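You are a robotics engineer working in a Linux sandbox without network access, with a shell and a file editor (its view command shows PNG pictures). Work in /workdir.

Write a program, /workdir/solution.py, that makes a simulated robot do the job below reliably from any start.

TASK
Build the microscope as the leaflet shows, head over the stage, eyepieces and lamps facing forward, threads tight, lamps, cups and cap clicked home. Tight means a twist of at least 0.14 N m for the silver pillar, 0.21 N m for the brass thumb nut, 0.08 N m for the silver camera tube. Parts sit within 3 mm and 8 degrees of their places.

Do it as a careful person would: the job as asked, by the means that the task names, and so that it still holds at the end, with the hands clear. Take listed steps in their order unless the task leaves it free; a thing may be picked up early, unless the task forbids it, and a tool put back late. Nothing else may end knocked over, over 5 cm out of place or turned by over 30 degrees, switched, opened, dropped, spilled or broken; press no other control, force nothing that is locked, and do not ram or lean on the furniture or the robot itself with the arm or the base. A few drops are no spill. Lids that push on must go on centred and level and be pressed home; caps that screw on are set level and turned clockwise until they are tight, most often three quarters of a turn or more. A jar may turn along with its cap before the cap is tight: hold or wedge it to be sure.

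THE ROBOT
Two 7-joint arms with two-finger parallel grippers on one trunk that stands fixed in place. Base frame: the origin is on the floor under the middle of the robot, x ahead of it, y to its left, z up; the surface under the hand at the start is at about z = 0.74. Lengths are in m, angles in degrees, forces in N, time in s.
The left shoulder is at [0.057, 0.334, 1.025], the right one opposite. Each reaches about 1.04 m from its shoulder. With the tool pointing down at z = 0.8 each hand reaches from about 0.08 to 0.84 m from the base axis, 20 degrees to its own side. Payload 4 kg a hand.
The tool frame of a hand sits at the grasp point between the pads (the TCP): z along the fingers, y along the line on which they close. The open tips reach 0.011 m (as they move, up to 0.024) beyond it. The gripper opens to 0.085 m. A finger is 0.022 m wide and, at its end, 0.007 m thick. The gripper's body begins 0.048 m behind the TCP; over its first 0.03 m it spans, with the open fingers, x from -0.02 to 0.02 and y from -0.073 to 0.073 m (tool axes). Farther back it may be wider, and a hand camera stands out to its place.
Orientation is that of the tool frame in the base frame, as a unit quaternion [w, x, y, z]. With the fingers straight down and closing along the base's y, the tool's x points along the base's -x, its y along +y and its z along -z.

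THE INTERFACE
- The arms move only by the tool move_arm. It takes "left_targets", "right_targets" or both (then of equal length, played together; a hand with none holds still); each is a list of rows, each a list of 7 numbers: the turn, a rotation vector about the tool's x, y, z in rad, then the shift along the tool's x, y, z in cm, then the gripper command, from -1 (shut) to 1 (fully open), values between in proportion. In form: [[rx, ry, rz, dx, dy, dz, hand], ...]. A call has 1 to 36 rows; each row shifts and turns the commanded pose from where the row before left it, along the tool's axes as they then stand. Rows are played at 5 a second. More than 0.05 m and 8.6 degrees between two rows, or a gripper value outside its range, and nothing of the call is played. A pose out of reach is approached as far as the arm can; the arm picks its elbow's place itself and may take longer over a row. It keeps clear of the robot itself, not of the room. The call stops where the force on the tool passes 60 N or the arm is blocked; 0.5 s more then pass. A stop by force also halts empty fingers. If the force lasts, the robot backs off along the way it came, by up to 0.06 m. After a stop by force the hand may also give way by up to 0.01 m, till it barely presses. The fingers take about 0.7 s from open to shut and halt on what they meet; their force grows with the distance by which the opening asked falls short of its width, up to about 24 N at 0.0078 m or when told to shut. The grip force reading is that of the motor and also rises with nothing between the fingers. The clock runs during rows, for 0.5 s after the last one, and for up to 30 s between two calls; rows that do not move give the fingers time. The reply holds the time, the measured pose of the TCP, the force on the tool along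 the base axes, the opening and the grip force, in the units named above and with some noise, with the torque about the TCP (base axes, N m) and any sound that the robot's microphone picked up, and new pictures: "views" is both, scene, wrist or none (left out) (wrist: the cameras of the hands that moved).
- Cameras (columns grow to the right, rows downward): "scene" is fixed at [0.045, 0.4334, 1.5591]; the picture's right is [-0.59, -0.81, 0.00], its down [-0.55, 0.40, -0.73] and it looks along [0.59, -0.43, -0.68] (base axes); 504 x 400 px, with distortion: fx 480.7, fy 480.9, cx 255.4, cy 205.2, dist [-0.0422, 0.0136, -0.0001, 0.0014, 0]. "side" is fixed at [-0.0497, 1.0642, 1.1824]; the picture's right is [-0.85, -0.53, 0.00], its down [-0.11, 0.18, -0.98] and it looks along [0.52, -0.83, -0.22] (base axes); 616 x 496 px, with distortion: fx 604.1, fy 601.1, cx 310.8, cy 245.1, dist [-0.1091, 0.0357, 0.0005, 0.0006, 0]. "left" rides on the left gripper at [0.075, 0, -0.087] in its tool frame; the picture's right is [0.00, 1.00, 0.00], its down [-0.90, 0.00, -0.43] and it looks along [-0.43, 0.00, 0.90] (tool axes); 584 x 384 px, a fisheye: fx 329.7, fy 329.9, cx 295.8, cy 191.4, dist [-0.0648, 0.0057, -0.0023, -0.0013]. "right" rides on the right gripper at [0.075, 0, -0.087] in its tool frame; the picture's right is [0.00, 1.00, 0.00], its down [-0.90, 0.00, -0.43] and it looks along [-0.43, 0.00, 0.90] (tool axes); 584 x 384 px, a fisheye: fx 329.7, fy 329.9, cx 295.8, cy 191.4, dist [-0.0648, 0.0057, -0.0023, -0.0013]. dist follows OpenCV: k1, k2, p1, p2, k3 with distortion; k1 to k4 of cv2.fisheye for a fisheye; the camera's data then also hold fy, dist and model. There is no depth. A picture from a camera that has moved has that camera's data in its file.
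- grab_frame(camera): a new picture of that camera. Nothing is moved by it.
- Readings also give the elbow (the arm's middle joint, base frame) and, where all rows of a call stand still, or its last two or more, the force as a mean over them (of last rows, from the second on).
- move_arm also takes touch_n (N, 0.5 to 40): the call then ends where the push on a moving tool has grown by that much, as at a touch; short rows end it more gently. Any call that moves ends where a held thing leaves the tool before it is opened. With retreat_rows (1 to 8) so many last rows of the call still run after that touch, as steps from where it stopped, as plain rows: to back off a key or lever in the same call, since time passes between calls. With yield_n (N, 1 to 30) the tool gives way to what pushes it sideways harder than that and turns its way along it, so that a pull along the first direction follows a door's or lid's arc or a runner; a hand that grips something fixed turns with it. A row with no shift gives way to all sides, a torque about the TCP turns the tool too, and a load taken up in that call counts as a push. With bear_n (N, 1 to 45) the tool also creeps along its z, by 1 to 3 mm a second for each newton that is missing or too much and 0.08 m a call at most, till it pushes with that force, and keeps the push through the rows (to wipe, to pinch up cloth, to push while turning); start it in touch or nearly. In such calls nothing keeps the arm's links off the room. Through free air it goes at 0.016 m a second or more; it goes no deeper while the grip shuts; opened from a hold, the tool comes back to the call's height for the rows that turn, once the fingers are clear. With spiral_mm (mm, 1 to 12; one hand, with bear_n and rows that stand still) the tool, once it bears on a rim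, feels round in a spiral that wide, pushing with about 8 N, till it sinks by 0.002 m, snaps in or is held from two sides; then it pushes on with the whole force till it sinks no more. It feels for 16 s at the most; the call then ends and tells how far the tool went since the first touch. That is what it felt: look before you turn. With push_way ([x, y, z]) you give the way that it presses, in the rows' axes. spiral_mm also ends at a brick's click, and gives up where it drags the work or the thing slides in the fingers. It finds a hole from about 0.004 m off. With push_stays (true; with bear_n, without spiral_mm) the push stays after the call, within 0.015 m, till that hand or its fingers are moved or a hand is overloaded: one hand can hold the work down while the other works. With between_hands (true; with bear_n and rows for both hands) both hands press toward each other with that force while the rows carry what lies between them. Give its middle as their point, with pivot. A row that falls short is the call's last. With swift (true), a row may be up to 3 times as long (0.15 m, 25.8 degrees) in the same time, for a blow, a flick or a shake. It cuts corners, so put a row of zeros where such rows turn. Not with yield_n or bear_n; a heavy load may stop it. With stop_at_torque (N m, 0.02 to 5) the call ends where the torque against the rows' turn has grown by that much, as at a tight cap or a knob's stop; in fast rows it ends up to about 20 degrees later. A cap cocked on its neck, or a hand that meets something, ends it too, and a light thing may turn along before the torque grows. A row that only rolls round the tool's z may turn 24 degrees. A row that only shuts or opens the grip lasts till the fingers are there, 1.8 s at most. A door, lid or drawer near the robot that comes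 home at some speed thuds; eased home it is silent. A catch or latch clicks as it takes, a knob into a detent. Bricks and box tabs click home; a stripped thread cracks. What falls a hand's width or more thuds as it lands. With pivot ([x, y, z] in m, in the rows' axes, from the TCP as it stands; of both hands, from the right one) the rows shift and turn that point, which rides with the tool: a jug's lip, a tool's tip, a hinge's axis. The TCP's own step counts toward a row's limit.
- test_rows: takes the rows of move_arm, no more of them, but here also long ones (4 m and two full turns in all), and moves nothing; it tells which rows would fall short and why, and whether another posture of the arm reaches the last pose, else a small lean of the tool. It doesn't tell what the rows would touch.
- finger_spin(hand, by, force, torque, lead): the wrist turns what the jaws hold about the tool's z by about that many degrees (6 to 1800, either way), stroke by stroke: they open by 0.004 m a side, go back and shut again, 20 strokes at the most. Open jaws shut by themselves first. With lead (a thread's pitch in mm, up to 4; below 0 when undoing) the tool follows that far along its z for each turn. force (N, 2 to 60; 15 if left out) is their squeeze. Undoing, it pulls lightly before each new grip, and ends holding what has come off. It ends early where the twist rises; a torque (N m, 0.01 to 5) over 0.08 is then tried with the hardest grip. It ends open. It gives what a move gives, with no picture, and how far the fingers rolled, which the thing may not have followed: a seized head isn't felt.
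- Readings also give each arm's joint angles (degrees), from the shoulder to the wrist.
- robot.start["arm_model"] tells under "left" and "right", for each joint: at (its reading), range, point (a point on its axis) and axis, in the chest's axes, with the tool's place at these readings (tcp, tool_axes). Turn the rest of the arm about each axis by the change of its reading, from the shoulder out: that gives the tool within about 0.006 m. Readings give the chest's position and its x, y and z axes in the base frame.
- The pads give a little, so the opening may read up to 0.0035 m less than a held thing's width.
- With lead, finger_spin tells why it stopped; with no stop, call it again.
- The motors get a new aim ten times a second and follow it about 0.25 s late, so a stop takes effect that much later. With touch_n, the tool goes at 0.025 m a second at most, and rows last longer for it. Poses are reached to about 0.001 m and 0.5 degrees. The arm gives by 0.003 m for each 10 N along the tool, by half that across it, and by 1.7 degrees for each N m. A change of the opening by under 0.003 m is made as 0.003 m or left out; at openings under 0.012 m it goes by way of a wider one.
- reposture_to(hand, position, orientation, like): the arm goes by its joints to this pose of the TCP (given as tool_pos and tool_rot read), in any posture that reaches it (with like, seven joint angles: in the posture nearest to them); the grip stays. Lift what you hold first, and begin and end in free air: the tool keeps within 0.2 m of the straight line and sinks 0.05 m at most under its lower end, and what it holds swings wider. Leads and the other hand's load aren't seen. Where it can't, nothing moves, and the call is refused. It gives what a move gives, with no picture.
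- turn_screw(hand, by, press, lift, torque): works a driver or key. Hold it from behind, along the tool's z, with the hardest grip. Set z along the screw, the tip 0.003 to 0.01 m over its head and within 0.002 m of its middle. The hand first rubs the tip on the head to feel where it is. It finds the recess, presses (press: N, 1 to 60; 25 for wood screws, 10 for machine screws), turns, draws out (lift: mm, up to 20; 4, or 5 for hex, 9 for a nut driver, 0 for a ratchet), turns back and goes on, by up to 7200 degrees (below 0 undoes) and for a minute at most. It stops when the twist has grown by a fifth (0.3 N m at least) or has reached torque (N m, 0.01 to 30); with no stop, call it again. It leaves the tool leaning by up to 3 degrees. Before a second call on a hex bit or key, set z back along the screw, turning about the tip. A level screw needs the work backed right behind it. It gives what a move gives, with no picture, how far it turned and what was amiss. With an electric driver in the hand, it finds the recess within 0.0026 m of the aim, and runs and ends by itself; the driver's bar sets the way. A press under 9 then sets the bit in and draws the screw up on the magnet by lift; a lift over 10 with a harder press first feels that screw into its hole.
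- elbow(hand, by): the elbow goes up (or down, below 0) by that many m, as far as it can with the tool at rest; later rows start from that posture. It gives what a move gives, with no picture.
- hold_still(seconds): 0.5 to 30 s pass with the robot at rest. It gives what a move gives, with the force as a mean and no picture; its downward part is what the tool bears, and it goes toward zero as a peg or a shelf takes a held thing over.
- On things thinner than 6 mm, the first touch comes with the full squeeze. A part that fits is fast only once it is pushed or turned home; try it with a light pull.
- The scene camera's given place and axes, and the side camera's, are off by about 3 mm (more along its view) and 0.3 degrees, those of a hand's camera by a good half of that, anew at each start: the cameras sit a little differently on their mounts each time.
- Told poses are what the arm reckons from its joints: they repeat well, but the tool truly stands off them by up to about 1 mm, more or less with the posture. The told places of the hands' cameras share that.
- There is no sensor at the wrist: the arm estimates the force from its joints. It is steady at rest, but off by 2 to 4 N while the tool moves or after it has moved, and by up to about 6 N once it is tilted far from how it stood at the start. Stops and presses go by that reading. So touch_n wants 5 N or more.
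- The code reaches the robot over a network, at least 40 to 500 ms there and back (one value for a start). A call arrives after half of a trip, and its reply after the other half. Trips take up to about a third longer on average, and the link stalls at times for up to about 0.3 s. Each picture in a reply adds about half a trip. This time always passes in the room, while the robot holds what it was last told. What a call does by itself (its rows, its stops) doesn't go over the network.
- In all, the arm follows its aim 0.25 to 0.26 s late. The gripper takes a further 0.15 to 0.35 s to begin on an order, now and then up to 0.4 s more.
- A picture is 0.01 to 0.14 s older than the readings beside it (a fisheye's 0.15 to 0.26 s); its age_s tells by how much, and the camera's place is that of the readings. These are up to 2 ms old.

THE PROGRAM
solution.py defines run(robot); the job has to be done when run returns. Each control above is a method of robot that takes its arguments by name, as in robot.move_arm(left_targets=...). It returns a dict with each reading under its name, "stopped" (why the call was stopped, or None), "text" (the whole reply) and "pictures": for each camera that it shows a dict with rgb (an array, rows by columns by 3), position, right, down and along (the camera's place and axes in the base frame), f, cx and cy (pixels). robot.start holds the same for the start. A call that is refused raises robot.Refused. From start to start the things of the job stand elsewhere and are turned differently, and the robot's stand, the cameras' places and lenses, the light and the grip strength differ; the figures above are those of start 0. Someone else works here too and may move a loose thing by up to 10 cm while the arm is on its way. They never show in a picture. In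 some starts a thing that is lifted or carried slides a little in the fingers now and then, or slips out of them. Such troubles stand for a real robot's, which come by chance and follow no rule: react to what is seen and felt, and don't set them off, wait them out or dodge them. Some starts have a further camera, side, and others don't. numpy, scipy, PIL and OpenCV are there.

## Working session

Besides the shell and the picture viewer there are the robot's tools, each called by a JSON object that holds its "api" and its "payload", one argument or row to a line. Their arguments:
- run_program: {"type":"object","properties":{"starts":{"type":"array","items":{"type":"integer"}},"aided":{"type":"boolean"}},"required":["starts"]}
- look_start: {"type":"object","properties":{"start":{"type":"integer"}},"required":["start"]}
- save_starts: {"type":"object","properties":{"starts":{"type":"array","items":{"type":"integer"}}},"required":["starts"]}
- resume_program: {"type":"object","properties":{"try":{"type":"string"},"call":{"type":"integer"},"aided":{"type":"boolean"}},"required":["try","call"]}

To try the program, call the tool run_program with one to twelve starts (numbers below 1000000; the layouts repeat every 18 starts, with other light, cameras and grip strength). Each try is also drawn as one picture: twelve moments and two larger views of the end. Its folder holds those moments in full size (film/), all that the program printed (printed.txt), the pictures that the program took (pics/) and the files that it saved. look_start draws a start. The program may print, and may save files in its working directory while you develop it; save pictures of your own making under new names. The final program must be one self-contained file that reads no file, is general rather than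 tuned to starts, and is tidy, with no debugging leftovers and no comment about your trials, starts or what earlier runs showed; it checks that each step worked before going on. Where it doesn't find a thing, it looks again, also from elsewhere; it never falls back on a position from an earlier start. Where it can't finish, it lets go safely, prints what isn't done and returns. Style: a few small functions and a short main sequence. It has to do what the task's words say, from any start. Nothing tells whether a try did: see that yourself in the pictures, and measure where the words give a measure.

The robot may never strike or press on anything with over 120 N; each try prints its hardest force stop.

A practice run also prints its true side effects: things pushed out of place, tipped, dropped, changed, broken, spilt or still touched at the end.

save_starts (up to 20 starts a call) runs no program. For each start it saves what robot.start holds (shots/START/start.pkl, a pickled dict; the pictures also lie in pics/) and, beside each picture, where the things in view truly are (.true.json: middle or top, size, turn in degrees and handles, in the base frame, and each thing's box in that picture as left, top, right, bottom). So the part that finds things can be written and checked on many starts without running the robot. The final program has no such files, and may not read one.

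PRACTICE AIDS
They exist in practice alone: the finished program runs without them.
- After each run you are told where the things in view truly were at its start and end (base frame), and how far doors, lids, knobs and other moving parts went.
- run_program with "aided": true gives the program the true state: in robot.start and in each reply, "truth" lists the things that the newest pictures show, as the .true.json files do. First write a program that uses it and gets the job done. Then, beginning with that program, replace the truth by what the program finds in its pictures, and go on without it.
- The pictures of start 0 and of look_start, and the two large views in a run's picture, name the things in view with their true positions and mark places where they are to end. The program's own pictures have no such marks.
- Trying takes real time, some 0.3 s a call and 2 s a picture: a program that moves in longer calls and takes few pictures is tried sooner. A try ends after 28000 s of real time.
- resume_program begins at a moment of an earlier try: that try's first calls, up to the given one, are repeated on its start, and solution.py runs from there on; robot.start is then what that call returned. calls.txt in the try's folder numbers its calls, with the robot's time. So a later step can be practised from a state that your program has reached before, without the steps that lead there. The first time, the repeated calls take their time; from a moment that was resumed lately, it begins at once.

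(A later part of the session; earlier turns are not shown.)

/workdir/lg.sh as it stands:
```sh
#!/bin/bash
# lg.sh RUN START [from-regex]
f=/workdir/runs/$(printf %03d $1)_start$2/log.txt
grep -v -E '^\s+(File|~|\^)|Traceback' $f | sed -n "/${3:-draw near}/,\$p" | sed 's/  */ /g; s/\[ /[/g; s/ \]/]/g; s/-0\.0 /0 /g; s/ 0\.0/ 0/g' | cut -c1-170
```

```bash
cd /workdir && ./lg.sh 26 107 "STEP nut" | grep -v -E "sight.* 0\.[3-9][0-9] 0\.[3-9]" | cut -c1-140 | head -90
```

```text
1016 STEP nut
1016 plan nut right cost 1.4 tilt 0 z [-0. 0. -1.] x [0.87 -0.5 -0.]
1024 TRUTH[78] lamp in [1 0 2 0 0]
1037 grasp w 30.8 of 31.4 F [-0.1 -0.8 -1.]
1044 ! r heard: thud stopped in row 5 (right hand): the held thing left the tool; the commanded pose is now the measured one
1044 TROUBLE a part slipped out of the right hand
1049 find_again nut [0.594 -0.336 0.74]
1054 TRUTH[81] nut loose [-3 -40 0 0 0]
1064 nut [0.59 -0.376 0.754] 180 tilt 180 [0.69 0.68 0.33]
1078 TRUTH[84] nut loose [1 0 0 -180 0]
1091 nut [0.591 -0.376 0.74] -0 tilt 0 [0.64 0.53 0.52]
1091 nut [0.591 -0.376 0.74] 0 tilt 2 [0.65 0.65 0.65]
1098 STEP nut
1098 plan nut right cost 1.3 tilt 0 z [-0. 0. -1.] x [1. -0. -0.]
1105 TRUTH[87] nut loose [0 0 0 0 0]
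1119 grasp w 32.0 of 31.4 F [-1.5 -0.4 -0.4]
1131 in hand[90] 0.58 0.40 00 w 32.0
1139 short 0.4 -0.4 0 0.4 | 0.4 0.2 0.1
1143 TRUTH[91] lamp in [0 0 1 0 1]
1143 seated 0.3 0.4 6.8 | 0 0 30.0
1143 plan nut right cost 0.8 tilt 0 z [-0. -0. -1.] x [0.92 0.39 -0.]
1222 spin 720.0 z 951.0
1285 spin 720.0 z 947.4
1348 spin 720.0 z 945.6
1377 ! r stopped: the twist at the wrist rose to the torque asked for
1377 spin 161.0 the twist at the wrist rose to z 945.6
1390 ! r stopped: the twist at the wrist rose to the torque asked for
1390 spin 2.0 the twist at the wrist rose to z 945.4
1393 TRUTH[94] focus arm in [0 6 0 0 -6]
1393 tight 0.2 0.4 -1.0 | 0 0 0
1393 STEP cap
1393 plan cap right cost 2.4 tilt 15 z [-0.18 0.18 -0.97] x [-0.68 0.68 0.26]
1406 TRUTH[95] focus arm in [0 -1 0 0 0]
1420 grasp w 16.0 of 15.8 F [-2.1 -0.3 -1.3]
1430 in hand[98] 0.29 0.49 00 w 16.0
1438 short 1.4 -0.2 -0.1 1.4 | 0.1 0.5 0.2
1441 ! r heard: snap
1441 press 10 F [-0.8 -0.9 -1.9] -0.1 0.1 0.4 | 0.2 0.7 0.2
1444 seated 0 0.1 0.1 | 0 0 60.0
1444 STEP head
1444 plan head left cost 1.2 tilt 0 z [-0. 0. -1.] x [0.66 -0.75 -0.]
1453 TRUTH[100] head loose [-6 -84 0 0 0]
1453 sight[100] head 02 02 : 0 0.8 0 | 0 0 0.1 : 0 0.1 0 | 0 0 -0.0
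1457 sight[101] head 02 02 : 0.3 1.0 0 | 0 0 -0.2 : 0 0.1 0 | 0 0 0
1457 find_again head [0.667 0.363 0.74]
1475 head [0.659 0.281 0.74] -139 tilt 0 [0.42 0.25 0.21]
1484 TRUTH[105] head loose [0 -1 0 0 1]
1499 head [0.659 0.281 0.74] -138 tilt 0 [0.4 0.4 0.12]
1499 head [0.655 0.278 0.739] -138 tilt 2 [0.42 0.41 0.4]
1499 plan head left cost 1.2 tilt 0 z [-0. 0. -1.] x [0.67 -0.74 -0.]
1526 grasp w 56.0 of 56.0 F [-1.5 -0.6 2.1]
1539 in hand[111] 0.27 0.25 00 w 56.0
1552 short 0.5 0.5 -0.5 0.5 | -0.2 0.1 -0.1
1555 seated 0.1 0 0.2 | 0 0 -0.1
1555 STEP tube
1555 plan head left cost 2.3 tilt 75 z [-0.09 -0.96 -0.26] x [0.02 0.26 -0.97]
1585 grasp w 56.0 of 56.0 F [-0.3 0.9 -2.4]
1585 steady -0.3 -1.5 0.3 | 0 0 -0.7
1590 head 0.2 1.0 -0.3 | 0 0 -0.1
1590 set aside tube
1590 plan tube left cost 0.9 tilt 30 z [0.48 -0.13 -0.87] x [0.84 -0.22 0.5]
1616 grasp w 29.2 of 29.0 F [1.8 0.5 0.1]
1618 way l risk 2.50 legs [8, 5, 20, 3]
1618 TROUBLE the left arm finds no free way
1633 STEP tube
1633 plan head left cost 2.3 tilt 75 z [-0.12 -0.96 -0.26] x [0.03 0.26 -0.97]
1645 TRUTH[120] plate in [0 3 1 0 0]
1657 grasp w 56.0 of 56.0 F [0.5 0.7 -1.7]
1657 steady -0.5 -0.7 0.3 | 0 0 0.2
1658 way l risk 1.59 legs [1, 9, 12, 3]
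1672 TRUTH[121] base in [-16 35 0 0 -12]
1672 TRUTH[121] plate in [-14 44 1 0 0]
1672 TRUTH[121] clip in [-9 40 0 0 -24]
1672 TRUTH[121] clip in [-13 10 0 0 -59]
1672 TRUTH[121] sleeve in [-20 19 -1 0 0]
1672 TRUTH[121] ring in [-19 20 1 0 0]
1672 TRUTH[121] focus arm in [-11 43 0 0 -23]
1672 TRUTH[121] washer in [-19 19 1 0 0]
1672 TRUTH[121] head in [44 5 70 94 94]
1672 TRUTH[121] lamp in [-1 34 1 0 -12]
1672 TRUTH[121] lamp in [-29 40 2 0 -13]
1672 TRUTH[121] pillar in [-19 19 1 0 0]
1672 TRUTH[121] nut in [-19 19 1 0 0]
1672 in hand[121] 0.28 02 03 w 56.0
1672 sight[121] head 03 02 : 1.0 0.2 0 | 0 0 0.2 : 0 0 0 | 0 0 -0.1
1672 way l risk 1.21 legs [1, 3, 13, 1]
1700 TROUBLE the left hand did not get where it should: None
1706 STEP tube
1709 way l risk 1.32 legs [1, 12, 7, 1]
1725 TRUTH[122] clip in [-8 40 0 0 -25]
```

```bash
cd /workdir && ./lg.sh 26 108 "STEP head" | cut -c1-140 | head -50; ./lg.sh 26 108 "STEP clip" | grep -v -E "!" | head -40 | cut -c1-120
```

```text
1272 STEP head
1272 plan head left cost 1.6 tilt 0 z [0. 0. -1.] x [-0.67 -0.74 -0.]
1285 sight[94] head 0.42 0.44 : -0.3 0.3 0 | 0 0 -0.1 : 0.2 0 0 | 0 0 0.1
1287 sight[95] head 0.39 0.37 : -0.9 -0.1 0 | 0 0 -0.3 : -0.2 0 0 | 0 0 -0.0
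1297 grasp w 56.1 of 56.0 F [1.9 -0.9 2.8]
1308 in hand[97] 0.26 0.25 00 w 56.1
1308 sight[97] focus arm 0.61 0.42 : -0.3 0.3 0 | 0 0 -0.2 : 0 0.1 0.2 | 0 0 -0.1
1319 short 0.6 0 0.2 0.6 | 0.1 0.2 0.4
1322 sight[98] head 0.57 0.42 : 0 -0.9 0 | 0 0 0.6 : 0 0.1 -0.2 | 0 0 0.1
1322 seated 0 0.1 -0.2 | 0 0 0.9
1322 STEP tube
1322 plan head left cost 2.5 tilt 75 z [0.14 -0.96 -0.26] x [-0.04 0.26 -0.97]
1336 sight[99] head 0.56 0.47 : 0.5 -0.2 0 | 0 0 0 : 0.2 0.2 0.3 | 0 0 -0.1
1340 TRUTH[100] lamp in [0 1 1 0 3]
1340 sight[100] head 0.54 0.46 : 0.2 0.3 0 | 0 0 0.3 : 0.1 0 0.1 | 0 0 -0.0
1350 grasp w 56.1 of 56.0 F [-2.4 0.2 3.9]
1350 steady -0.9 -11.2 0.2 | 0 0 -6.0
1356 TRUTH[101] focus arm in [-1 2 -1 0 2]
1356 TRUTH[101] head in [0 3 -1 0 0]
1356 sight[101] head 0.46 0.47 : -0.2 3.2 0 | 0 0 -0.4 : 0.2 0 0 | 0 0 0.2
1356 head 0.2 2.9 0 | 0 0 -0.1
1356 set aside tube
1356 plan tube left cost 0.7 tilt 15 z [0.25 -0.07 -0.97] x [0.93 -0.25 0.26]
1367 TRUTH[102] head in [0 0 -1 0 0]
1367 sight[102] tube 0.43 0.43 : -1.3 -0.5 0 | 0 0 0 : 0 0 0 | 0 0 -0.0
1370 sight[103] tube 0.43 0.45 : -0.4 0.7 0 | 0 0 0 : -0.1 0.1 0 | 0 0 -0.0
1380 grasp w 29.5 of 29.0 F [-0.4 -2.2 -0.4]
1382 way l risk 2.71 legs [8, 13, 9, 2]
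1382 TROUBLE the left arm finds no free way
1395 STEP tube
1395 plan head left cost 2.3 tilt 75 z [0.04 -0.97 -0.26] x [-0.01 0.26 -0.97]
1403 sight[105] head 0.57 0.43 : 0.1 0 0 | 0 0 -0.3 : 0 0 0 | 0 0 0
1406 sight[106] head 0.52 0.44 : 0 0.1 0 | 0 0 0.3 : 0 0 -0.1 | 0 0 0.2
1416 grasp w 56.1 of 56.0 F [-1.5 -1.5 3.1]
1416 steady -0.3 -2.7 0.1 | 0 0 0.1
1418 way l risk 7.45 legs [1, 15, 31, 1]
1418 TROUBLE the left arm finds no free way
1428 STEP tube
1430 way l risk 7.45 legs [1, 15, 31, 1]
1430 TROUBLE the left arm finds no free way
1441 STEP tube
1443 way l risk 7.45 legs [1, 15, 31, 1]
1443 TROUBLE the left arm finds no free way
1456 STEP tube
1458 way l risk 7.45 legs [1, 15, 31, 1]
1458 TROUBLE the left arm finds no free way
1468 STEP tube
1471 way l risk 7.45 legs [1, 15, 31, 1]
1471 TROUBLE the left arm finds no free way
 insist(bench, build_in, seat)
161 STEP clip
161 plan clip right cost 1.0 tilt 15 z [0.25 -0.05 -0.97] x [0.95 -0.18 0.26]
167 sight[21] clip 0.66 0.51 : 0.2 0 0 | 0 0 -0.4 : 0.9 -0.2 0 | 0 0 0.2
170 sight[22] clip 0.64 0.39 : -0.1 0.1 0 | 0 0 -0.1 : 0.5 0 0 | 0 0 0.2
178 grasp w 12.7 of 12.8 F [0.8 1.1 2.6]
178 TRUTH[23] clip held [1 3 0 3 -9]
196 TRUTH[24] clip held [-2 -3 0 2 -9]
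196 in hand[24] 0.29 0.34 00 w 12.7
196 sight[24] base 0.74 0.75 : 0 0.2 0 | 0 0 -0.2 : 0 0 0 | 0 0 -0.0
202 in hand[25] 0.29 0.34 00 w 12.7
202 short 12.6 0 0 12.6 | 0 -0.1 -0.2
207 short -0.3 0.5 -0.1 -0.3 | -0.5 -1.0 -0.1
210 sight[26] clip 0.66 0.54 : -0.3 0 0 | 0 0 -8.7 : -0.1 0.1 0 | 0 0 -0.3
210 seated -0.1 0.2 0 | 0 0 -8.9
210 plan clip right cost 0.8 tilt 0 z [-0. -0. -1.] x [0.91 0.4 -0.]
218 TRUTH[27] clip in [0 0 0 0 -1]
218 sight[27] clip 0.72 0.66 : 0 -0.2 0 | 0 0 0 : -0.2 0.1 -0.9 | 0 0 -0.3
221 sight[28] clip 0.75 0.61 : 0.1 -0.1 0 | 0 0 -0.1 : -0.1 -0.1 -0.2 | 0 0 -0.0
230 grasp w 12.7 of 12.8 F [2.6 -0.1 2.9]
234 sight[29] clip 0.75 0.65 : 0 -0.1 0 | 0 0 -0.7 : 0 -0.1 0 | 0 0 0.2
234 aligned -0.5 0 -1.0 | 0 0 -0.4
234 STEP clip
234 plan clip right cost 1.2 tilt 15 z [0.23 -0.11 -0.97] x [0.87 -0.43 0.26]
244 sight[30] clip 0.64 0.54 : 0 -0.2 0 | 0 0 -0.2 : -0.2 0.1 0 | 0 0 -0.2
246 sight[31] clip 0.63 0.42 : 0.1 0 0 | 0 0 0 : 0 0 0 | 0 0 0.1
256 grasp w 12.7 of 12.8 F [1.7 0. 3.3]
256 TRUTH[32] clip held [-1 6 -1 2 -14]
276 TRUTH[33] clip held [-1 -6 -1 1 -15]
276 in hand[33] 0.31 0.33 00 w 12.7
276 sight[33] base 0.61 0.63 : 0.4 0.3 0 | 0 0 0.1 : -0.1 0 0 | 0 0 -0.1
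284 short 0.3 -0.3 0 0.3 | 0.1 -0.1 -0.1
286 sight[34] clip 0.61 0.28 : -0.3 0 0 | 0 0 -2.0 : -0.3 0.2 -1.1 | 0 0 -1.2
286 seated -0.3 0.2 -1.1 | 0 0 -3.3
286 STEP pillar
286 plan pillar left cost 0.7 tilt 15 z [0.22 -0.13 -0.97] x [0.84 -0.48 0.26]
298 TRUTH[35] clip in [0 -5 1 0 -11]
298 sight[35] pillar 0.52 0.30 : 0 0 0 | 0 0 0 : 0.5 0.2 0 | 0 0 -0.0
300 sight[36] pillar 0.52 0.15 : -0.2 -0.1 0 | 0 0 0 : 0 -0.1 0 | 0 0 0
300 find_again foot [0.704 032 0.74]
324 foot [0.704 033 0.74] 0 tilt 0 [0.6 08 05]
```

```bash
cd /workdir && for d in runs/02[56]_start*; do echo -n "${d#*start}: "; sed -n '1,/draw near/p' $d/log.txt | grep -E "tilt" | sed -E 's/^[0-9]+ +//; s/\[ */[/' | awk '{gsub(/[\[\]]/," "); n=$1; i=2; if ($1=="focus") {i=3}; printf "%s %.2f %.2f; ", substr(n,1,4), $i, $(i+1)}'; grep "draw near" $d/log.txt | head -1 | cut -d' ' -f4-; done; ./lg.sh 26 105 "STEP cup" | sed -n 7,22p | cut -c1-130
```

```text
101: base 0.63 -0.06; tray 0.63 -0.32; head 0.63 0.24; focu 0.59 0.12; foot 0.77 0.14; slee 0.87 0.15; came 0.94 -0.39; nut 0.45 -0.45; eyep 0.49 -0.29; eyep 0.76 -0.48; cup 0.61 -0.50; cup 0.31 -0.27; tube 0.54 0.20; cap 0.53 -0.20; leaf 0.84 -0.15; leaf 0.84 -0.11; 0.050 from [ 0.625 -0.059] -180.0
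102: base 0.59 -0.09; tray 0.66 -0.32; head 0.83 0.14; focu 0.67 0.06; foot 0.77 0.00; slee 0.70 0.18; came 0.83 -0.50; nut 0.47 -0.25; eyep 0.68 -0.49; eyep 0.57 -0.58; cup 0.42 -0.33; cup 0.53 -0.26; tube 0.57 0.20; cap 0.54 -0.42; leaf 0.84 -0.19; leaf 0.84 -0.19; 0.005 from [ 0.592 -0.094] -177.2
103: base 0.62 0.07; tray 0.59 -0.22; head 0.66 0.51; focu 0.63 0.28; foot 0.75 0.22; slee 0.85 0.40; came 0.37 0.02; nut 0.87 -0.24; eyep 0.48 0.20; eyep 0.34 -0.13; cup 0.88 -0.30; cup 0.40 -0.22; tube 0.66 0.20; cap 0.41 0.12; leaf 0.83 0.07; leaf 0.83 0.07; 0.040 from [0.624 0.065] 178.9
104: base 0.58 0.10; tray 0.63 -0.17; head 0.66 0.43; focu 0.62 0.26; foot 0.75 0.24; slee 0.68 0.31; came 0.53 -0.23; nut 0.80 0.16; eyep 0.76 -0.36; eyep 0.61 -0.34; cup 0.38 -0.21; cup 0.51 -0.36; tube 0.78 0.40; cap 0.81 -0.22; leaf 0.85 0.04; leaf 0.85 0.00; 0.015 from [0.577 0.101] 177.0
105: base 0.62 0.08; tray 0.66 -0.17; head 0.48 0.37; focu 0.61 0.27; foot 0.72 0.27; slee 0.80 0.15; came 0.54 -0.18; nut 0.41 -0.20; eyep 0.79 0.00; eyep 0.42 0.00; cup 0.51 -0.07; cup 0.46 -0.34; tube 0.83 0.35; cap 0.72 -0.35; leaf 0.84 -0.01; leaf 0.84 0.04; 0.060 from [0.618 0.08 ] 179.9
106: base 0.61 0.04; tray 0.67 -0.20; head 0.45 0.32; focu 0.70 0.25; foot 0.78 0.19; slee 0.79 -0.02; came 0.57 -0.19; nut 0.43 -0.10; eyep 0.53 -0.43; eyep 0.57 -0.34; cup 0.36 -0.15; cup 0.78 -0.36; tube 0.87 0.29; cap 0.45 -0.04; leaf 0.84 -0.03; leaf 0.84 -0.03; 0.030 from [0.603 0.042] -177.9
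107: base 0.60 -0.00; tray 0.67 -0.28; head 0.66 0.36; focu 0.42 0.23; foot 0.82 0.16; slee 0.68 0.16; came 0.57 -0.27; nut 0.58 -0.49; eyep 0.74 -0.46; eyep 0.47 -0.44; cup 0.53 -0.19; cup 0.43 -0.08; tube 0.85 0.24; cap 0.41 -0.30; leaf 0.82 -0.14; leaf 0.82 -0.14; 0.050 from [ 0.597 -0.003] 175.1
108: base 0.50 -0.03; tray 0.67 -0.29; head 0.58 0.34; focu 0.55 0.19; foot 0.70 0.03; slee 0.74 0.36; came 0.50 -0.28; nut 0.56 -0.39; eyep 0.73 -0.09; eyep 0.54 -0.19; cup 0.61 -0.47; cup 0.39 -0.30; tube 0.74 0.21; cap 0.42 -0.21; leaf 0.84 -0.07; leaf 0.84 -0.07; 0.000 from [ 0.5   -0.031] 2.7
2095 sight[161] cup 0.30 0.26 : -0.1 0 0 | 0 0 0 : 0 0 0 | 0 0 -0.0
2105 grasp w 30.4 of 36.0 F [2.8 1.4 0.]
2119 in hand[163] 0.16 04 0.14 w 29.9
2119 sight[163] head 0.42 0.32 : 0.4 -0.3 0 | 0 0 0.4 : 0 0 0.5 | 0 0 2.5
2126 short -2.1 0.9 0.9 -2.1 | 0.3 -0.2 -0.1
2129 press 10 F [0.3 -0.2 2.5] 1.1 3.6 -5.0 | 0.7 0 0
2132 press 15 F [-11. -1.1 11.1] -0.4 5.6 -9.3 | 0.8 0.2 0.1
2135 ! r heard: snap
2135 press 20 F [-15.3 0.2 17.7] -1.6 7.9 -17.6 | 1.2 0.3 0.1
2138 TRUTH[164] head in [0 1 2 0 -4]
2138 TRUTH[164] eyepiece in [3 3 0 0 0]
2138 sight[164] cup 0.44 0.30 : 0.5 3.9 -1.7 | -2.2 -1.3 -3.6 : 0.5 0 0.9 | 0 0 -0.0
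2138 seated -0.5 0.3 0.9 | 0 0 150.0
2138 STEP cup
2138 plan cup right cost 2.3 tilt 15 z [-0.13 -0.22 -0.97] x [-0.48 -0.84 0.26]
2163 TRUTH[165] head in [0 0 2 0 1]
```

View /workdir/runs/026_start105/film.png

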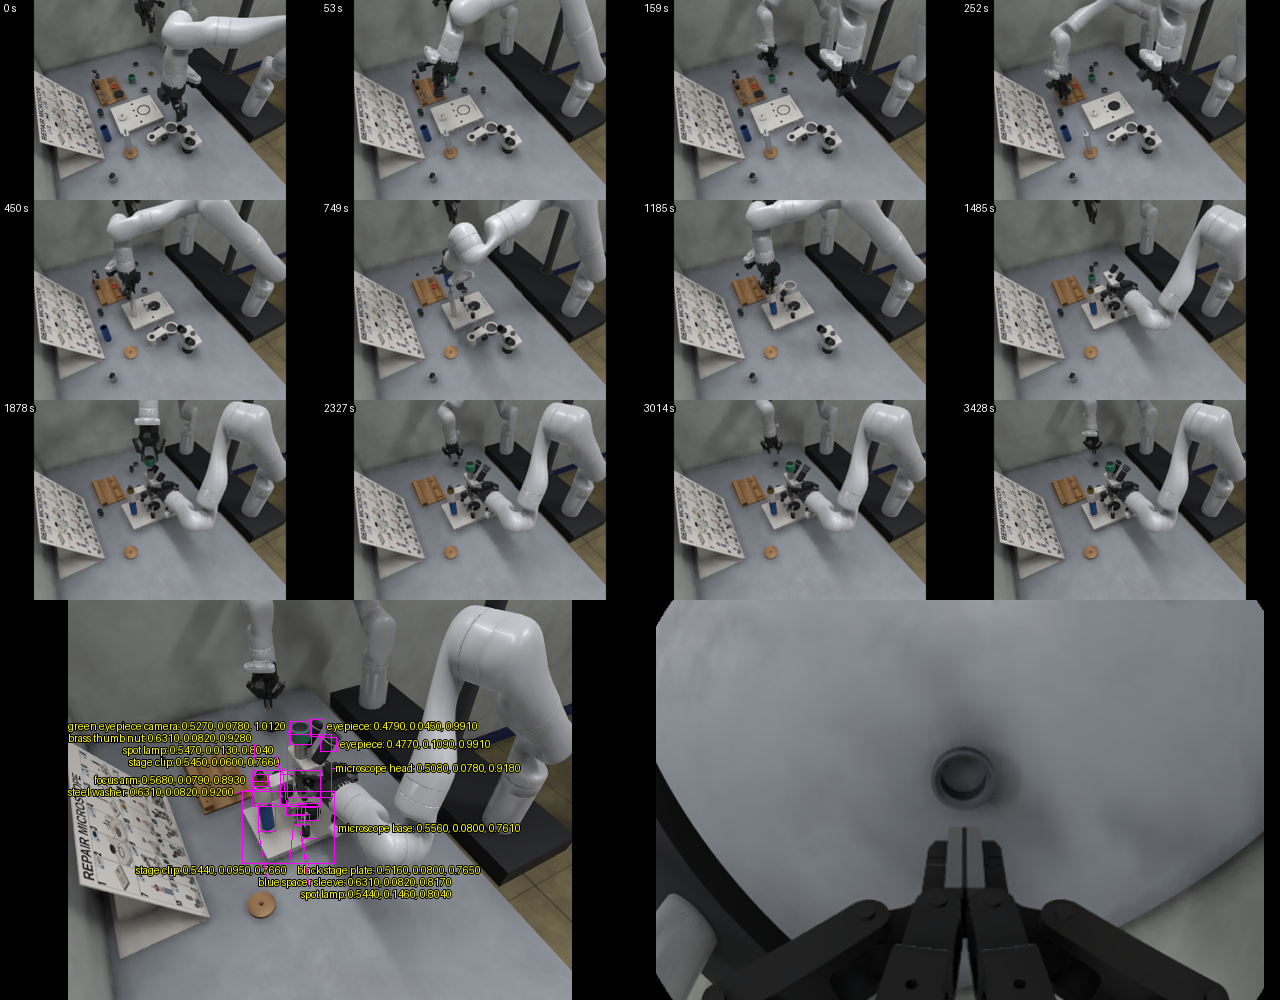

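```bash
cd /workdir && for s in 101 102 104; do echo == $s; ./lg.sh 25 $s "STEP tube" | grep -v -E "sight.* 0\.[3-9][0-9] 0\.[3-9]|plan|!.*hardest" | cut -c1-130 | head -16; done
```

```text
== 101
1183 STEP tube
1211 grasp w 28.8 of 29.0 F [-2.8 -1.1 -0.2]
1211 in hand[98] [0.47] 1.0 0 -0.6 | 0 -1.9 0 w 28.8
1221 in hand[99] [0.38 0.33 0.21 0.23 0.2 0.17] 3.6 0 -3.3 | 0 -3.5 0 w 28.8
1221 SLID tube -0.5 -0.1 3.2 | 0 -1.7 0
1227 TRUTH[100] head in [0 1 0 0 0]
1227 in hand[100] [0.43 0.43 0.37 0.15 0.14 0.1] 0.9 0 -0.6 | 0 -2.1 0 w 28.8
1227 short 7.7 F [0.3 1. 1.6] -0.2 0.1 7.7 | -0.1 -0.2 -0.2
1244 ! r the right tool went since the first touch: [-0.0011, -0.0073, -0.0036]
1246 TRUTH[101] focus arm in [0 -4 1 0 4]
1246 TRUTH[101] head in [1 -9 0 1 10]
1246 in hand[101] [0.52 0.46 0.4 0.19 08 09] 2.0 0.1 -1.7 | 0 -3.5 0 w 28.8
1246 short 3.5 F [-0.7 1. 0.1] 5.3 0.4 3.5 | 1.0 0.3 -0.6
1263 ! r the right tool went since the first touch: [0.0001, 0004, -0.0016]
1264 short 1.7 F [-0.8 0.2 0.6] 5.0 1.0 1.7 | 1.1 0.5 -1.4
1267 TRUTH[102] head in [2 -12 0 0 19]
== 102
1438 STEP tube
1449 TRUTH[104] head in [-1 -1 1 0 0]
1462 grasp w 29.1 of 29.0 F [-0.7 0.7 0.4]
1462 in hand[106] [0.43] 0.9 0 -0.5 | 0 -2.5 0 w 29.1
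1474 in hand[107] [0.31 0.29 0.25 0.22 0.2 0.16] 2.8 0 -2.6 | 0 -3.1 0 w 29.1
1474 SLID tube -0.7 0 2.5 | 0 -0.6 0
1480 in hand[108] [0.35 0.37 0.35 0.18 0.15 0.12] -0.2 0 0.4 | 0 -1.5 0 w 29.1
1480 short 8.8 F [-0.8 1.1 0.8] -0.1 0.2 8.8 | -0.2 0 0.2
1498 ! r the right tool went since the first touch: [-0.0043, -0.0006, -0.0034]
1500 TRUTH[109] head in [-1 -6 1 1 10]
1500 in hand[109] [0.45 0.42 0.34 0.18 0.12 01] 2.0 0.1 -2.2 | 0 -2.5 0 w 29.1
1500 SLID tube -0.8 0 1.9 | 0 0 0
1500 short 6.6 F [-0.6 0.7 2.] -0.7 -2.8 6.6 | 0.9 -0.9 -0.3
1518 ! r the right tool went since the first touch: [-0.0004, 0007, -0.0011]
1520 TRUTH[110] focus arm in [0 -3 0 0 2]
1520 TRUTH[110] head in [0 -8 1 0 19]
== 104
1336 STEP tube
1348 sight[114] tube 0.35 0.29 : -0.4 -0.3 0 | 0 0 0 : 0 0 0 | 0 0 0
1356 grasp w 29.6 of 29.0 F [0. -0.5 0.7]
1356 in hand[115] [0.5] 1.4 0 -0.1 | 0 -2.4 0 w 29.6
1367 in hand[116] [0.23 0.19 0.16 0.16 0.17 0.1] 0.9 0 -3.8 | 0 -0.2 0 w 29.6
1367 SLID tube -0.4 0 3.5 | 0 2.2 0
1373 in hand[117] [0.14 0.15 0.11 0.14 0.1 0.11] -0.2 0 0.3 | 0 0.9 0 w 29.6
1373 short 9.2 F [0.7 1.5 1.9] 0.5 0.2 9.2 | -0.3 0.2 0.3
1391 ! l the left tool went since the first touch: [-0.0007, -0.0078, -0.0054]
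1392 TRUTH[118] focus arm in [-1 -4 0 0 3]
1392 TRUTH[118] head in [0 -8 -1 1 7]
1392 in hand[118] [0.2 0.19 0.26 0.24 09 09] -1.3 0.1 4.5 | 0 0.4 0 w 29.2
1392 SLID tube -0.7 0.1 -5.0 | 0 2.8 0
1392 short -1.6 F [1.1 2.8 1.1] -7.9 1.2 -1.6 | -0.6 3.0 0.6
1395 sight[119] tube 0.49 0.21 : -6.2 0.6 0 | 0 0 2.0 : -0.2 0.1 -0.8 | 0 0 0
1395 seated 0.1 0.2 3.0 | 0 0 -90.0
```

```bash
cd /workdir && cat t16.py | cut -c1-220; cat t19.py | cut -c1-220; cat par.sh
```

```text
from dev import *
# offline planner test on found layouts
class Fake:
    Refused=KeyError
for st in [int(a) for a in sys.argv[1:]]:
    t0=time.time(); R=Fake(); R.start=geo.start(st); b=Bench(R); _,found=pickle.load(open(f'v/found{st}.pkl','rb'))
    for k,T in found:
        if k=='leaflet':
            if not 0.82<T[0,3]<0.86: T=pose(0.845,b.one('base').T[1,3],TABLE)
        b.parts.append(Part(k,T))
    b.wall=min([b.wall]+[p.T[1,3]-0.13 for p in b.parts]); base=b.one('base')
    way=-np.sign(base.T[0,0])*base.T[:3,0]; far=next(d for d in np.arange(0,.25,.005) if workable(b,shifted(base.T,d*way)))
    boss=[Grip(at(-75,yaw=t)@g.T,g.width,g.cost) for g in GRIPS['base'] for t in ALL_ROUND]
    p=plan_grip(b,base,boss,shifted(base.T,(far+.012)*way)[None]); line=f'{st} drag {far:.3f} {p and round(p.cost,1)}'
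    if far: base.put(shifted(base.T,(far+.012)*way),None)
    def say(p): return 'NONE' if p is None else f'{p.arm.side[0]}{np.degrees(np.arccos(-p.grip.T[2,2])):.0f}/{p.cost:.0f}'
    def hold():
        L=b.arms[1]; h=b.one('head'); p=plan_grip(b,h,HEAD_HOLDS,arms=[L])
        if p:
            L.T=h.T@p.grip.T; L.q=L.follow(L.rest_joints,glide(L.rest,L.T[None],np.linspace(.1,1,12)))[0][0,-1]; L.steadies=h; L.width=.056
        return ' HOLD '+say(p)
    for seat in leaflet():
        part=next(p for p in b.all(seat.kind) if not p.built_in)
        T=seat.pose(b)@at(z=seat.above)
        p=plan_grip(b,part,GRIPS[part.kind],alike(part.kind,T),(seat.depth-seat.above+12)*MM*T[:3,2]); line+=f' {seat.kind[:3]} '+say(p)
        if p is None:
            p=plan_grip(b,part,GRIPS[part.kind],free_spots(b,part,[0]),0.025*UP) or plan_grip(b,part,GRIPS[part.kind],free_spots(b,part,range(45,360,45)),0.025*UP); line+='>'+say(p)
            if p:
                part.put(p.goal,None); p=plan_grip(b,part,GRIPS[part.kind],alike(part.kind,T),(seat.depth-seat.above+12)*MM*T[:3,2]); line+='>'+say(p)
        part.put(seat.pose(b),b.one(seat.bearer)); part.built_in=True
        if seat.kind=='tube': line+=hold()
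        if seat.lead: line+='+'+say(plan_grip(b,part,[g for g in GRIPS[part.kind] if g.T[2,2]<-.999]))
    print(line,round(time.time()-t0),flush=True)
from dev import *
def explain(b,arm,goal):
    scene, sets = b.obstacles(arm), hand_patches(round(max(arm.width, arm.opening) / MM))
    for part in b.riding(arm): sets = np.vstack([sets, apply(inv(arm.T) @ part.T, part_patches(part.kind))])
    for stops in detours(arm, goal):
        ends = list(zip([arm.T] + stops, stops)); turning = np.argmax([norm(turn_of(inv(A) @ B)) for A, B in ends])
        for lw in (False, True):
            legs = [steps(A, B, long_way=lw and k == turning) for k, (A, B) in enumerate(ends)]
            legs = [arm.within_reach(leg) for leg, (A, B) in zip(legs, ends) if not np.allclose(A, B, atol=0.002)]
            way=np.concatenate(legs+[goal[None]]); poses=np.concatenate([arm.T[None], way]); q,j,s=(v[0] for v in arm.follow(arm.q,poses[None])); k=s.argmax()
            print([len(l) for l in legs],lw,'risk %.2f strain %.2f at %d'%(risk(arm,scene,sets,way),s.max(),k),np.degrees(q[k]).round(),'hand %.0f link %.0f'%(room_left(scene,poses,sets).min()*1e3,link_room(scene,j).min(
if __name__=='__main__':
    L=looks_of(20,0); b,A=bench_of(0,L[-1]); A.opening=0; print(A.side,np.degrees(A.q),A.T[:3,3]); explain(b,A,A.rest)
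    R=Fake(); R.start=geo.start(8); b=Bench(R); A=b.arms[1]; print(np.degrees(A.q),A.T[:3,3]); explain(b,A,A.rest)
#!/bin/bash
export OMP_NUM_THREADS=1 OPENBLAS_NUM_THREADS=1
python3 $1 $2 > v/o1.txt 2>&1 & python3 $1 $3 > v/o2.txt 2>&1; wait; cat v/o1.txt v/o2.txt
```

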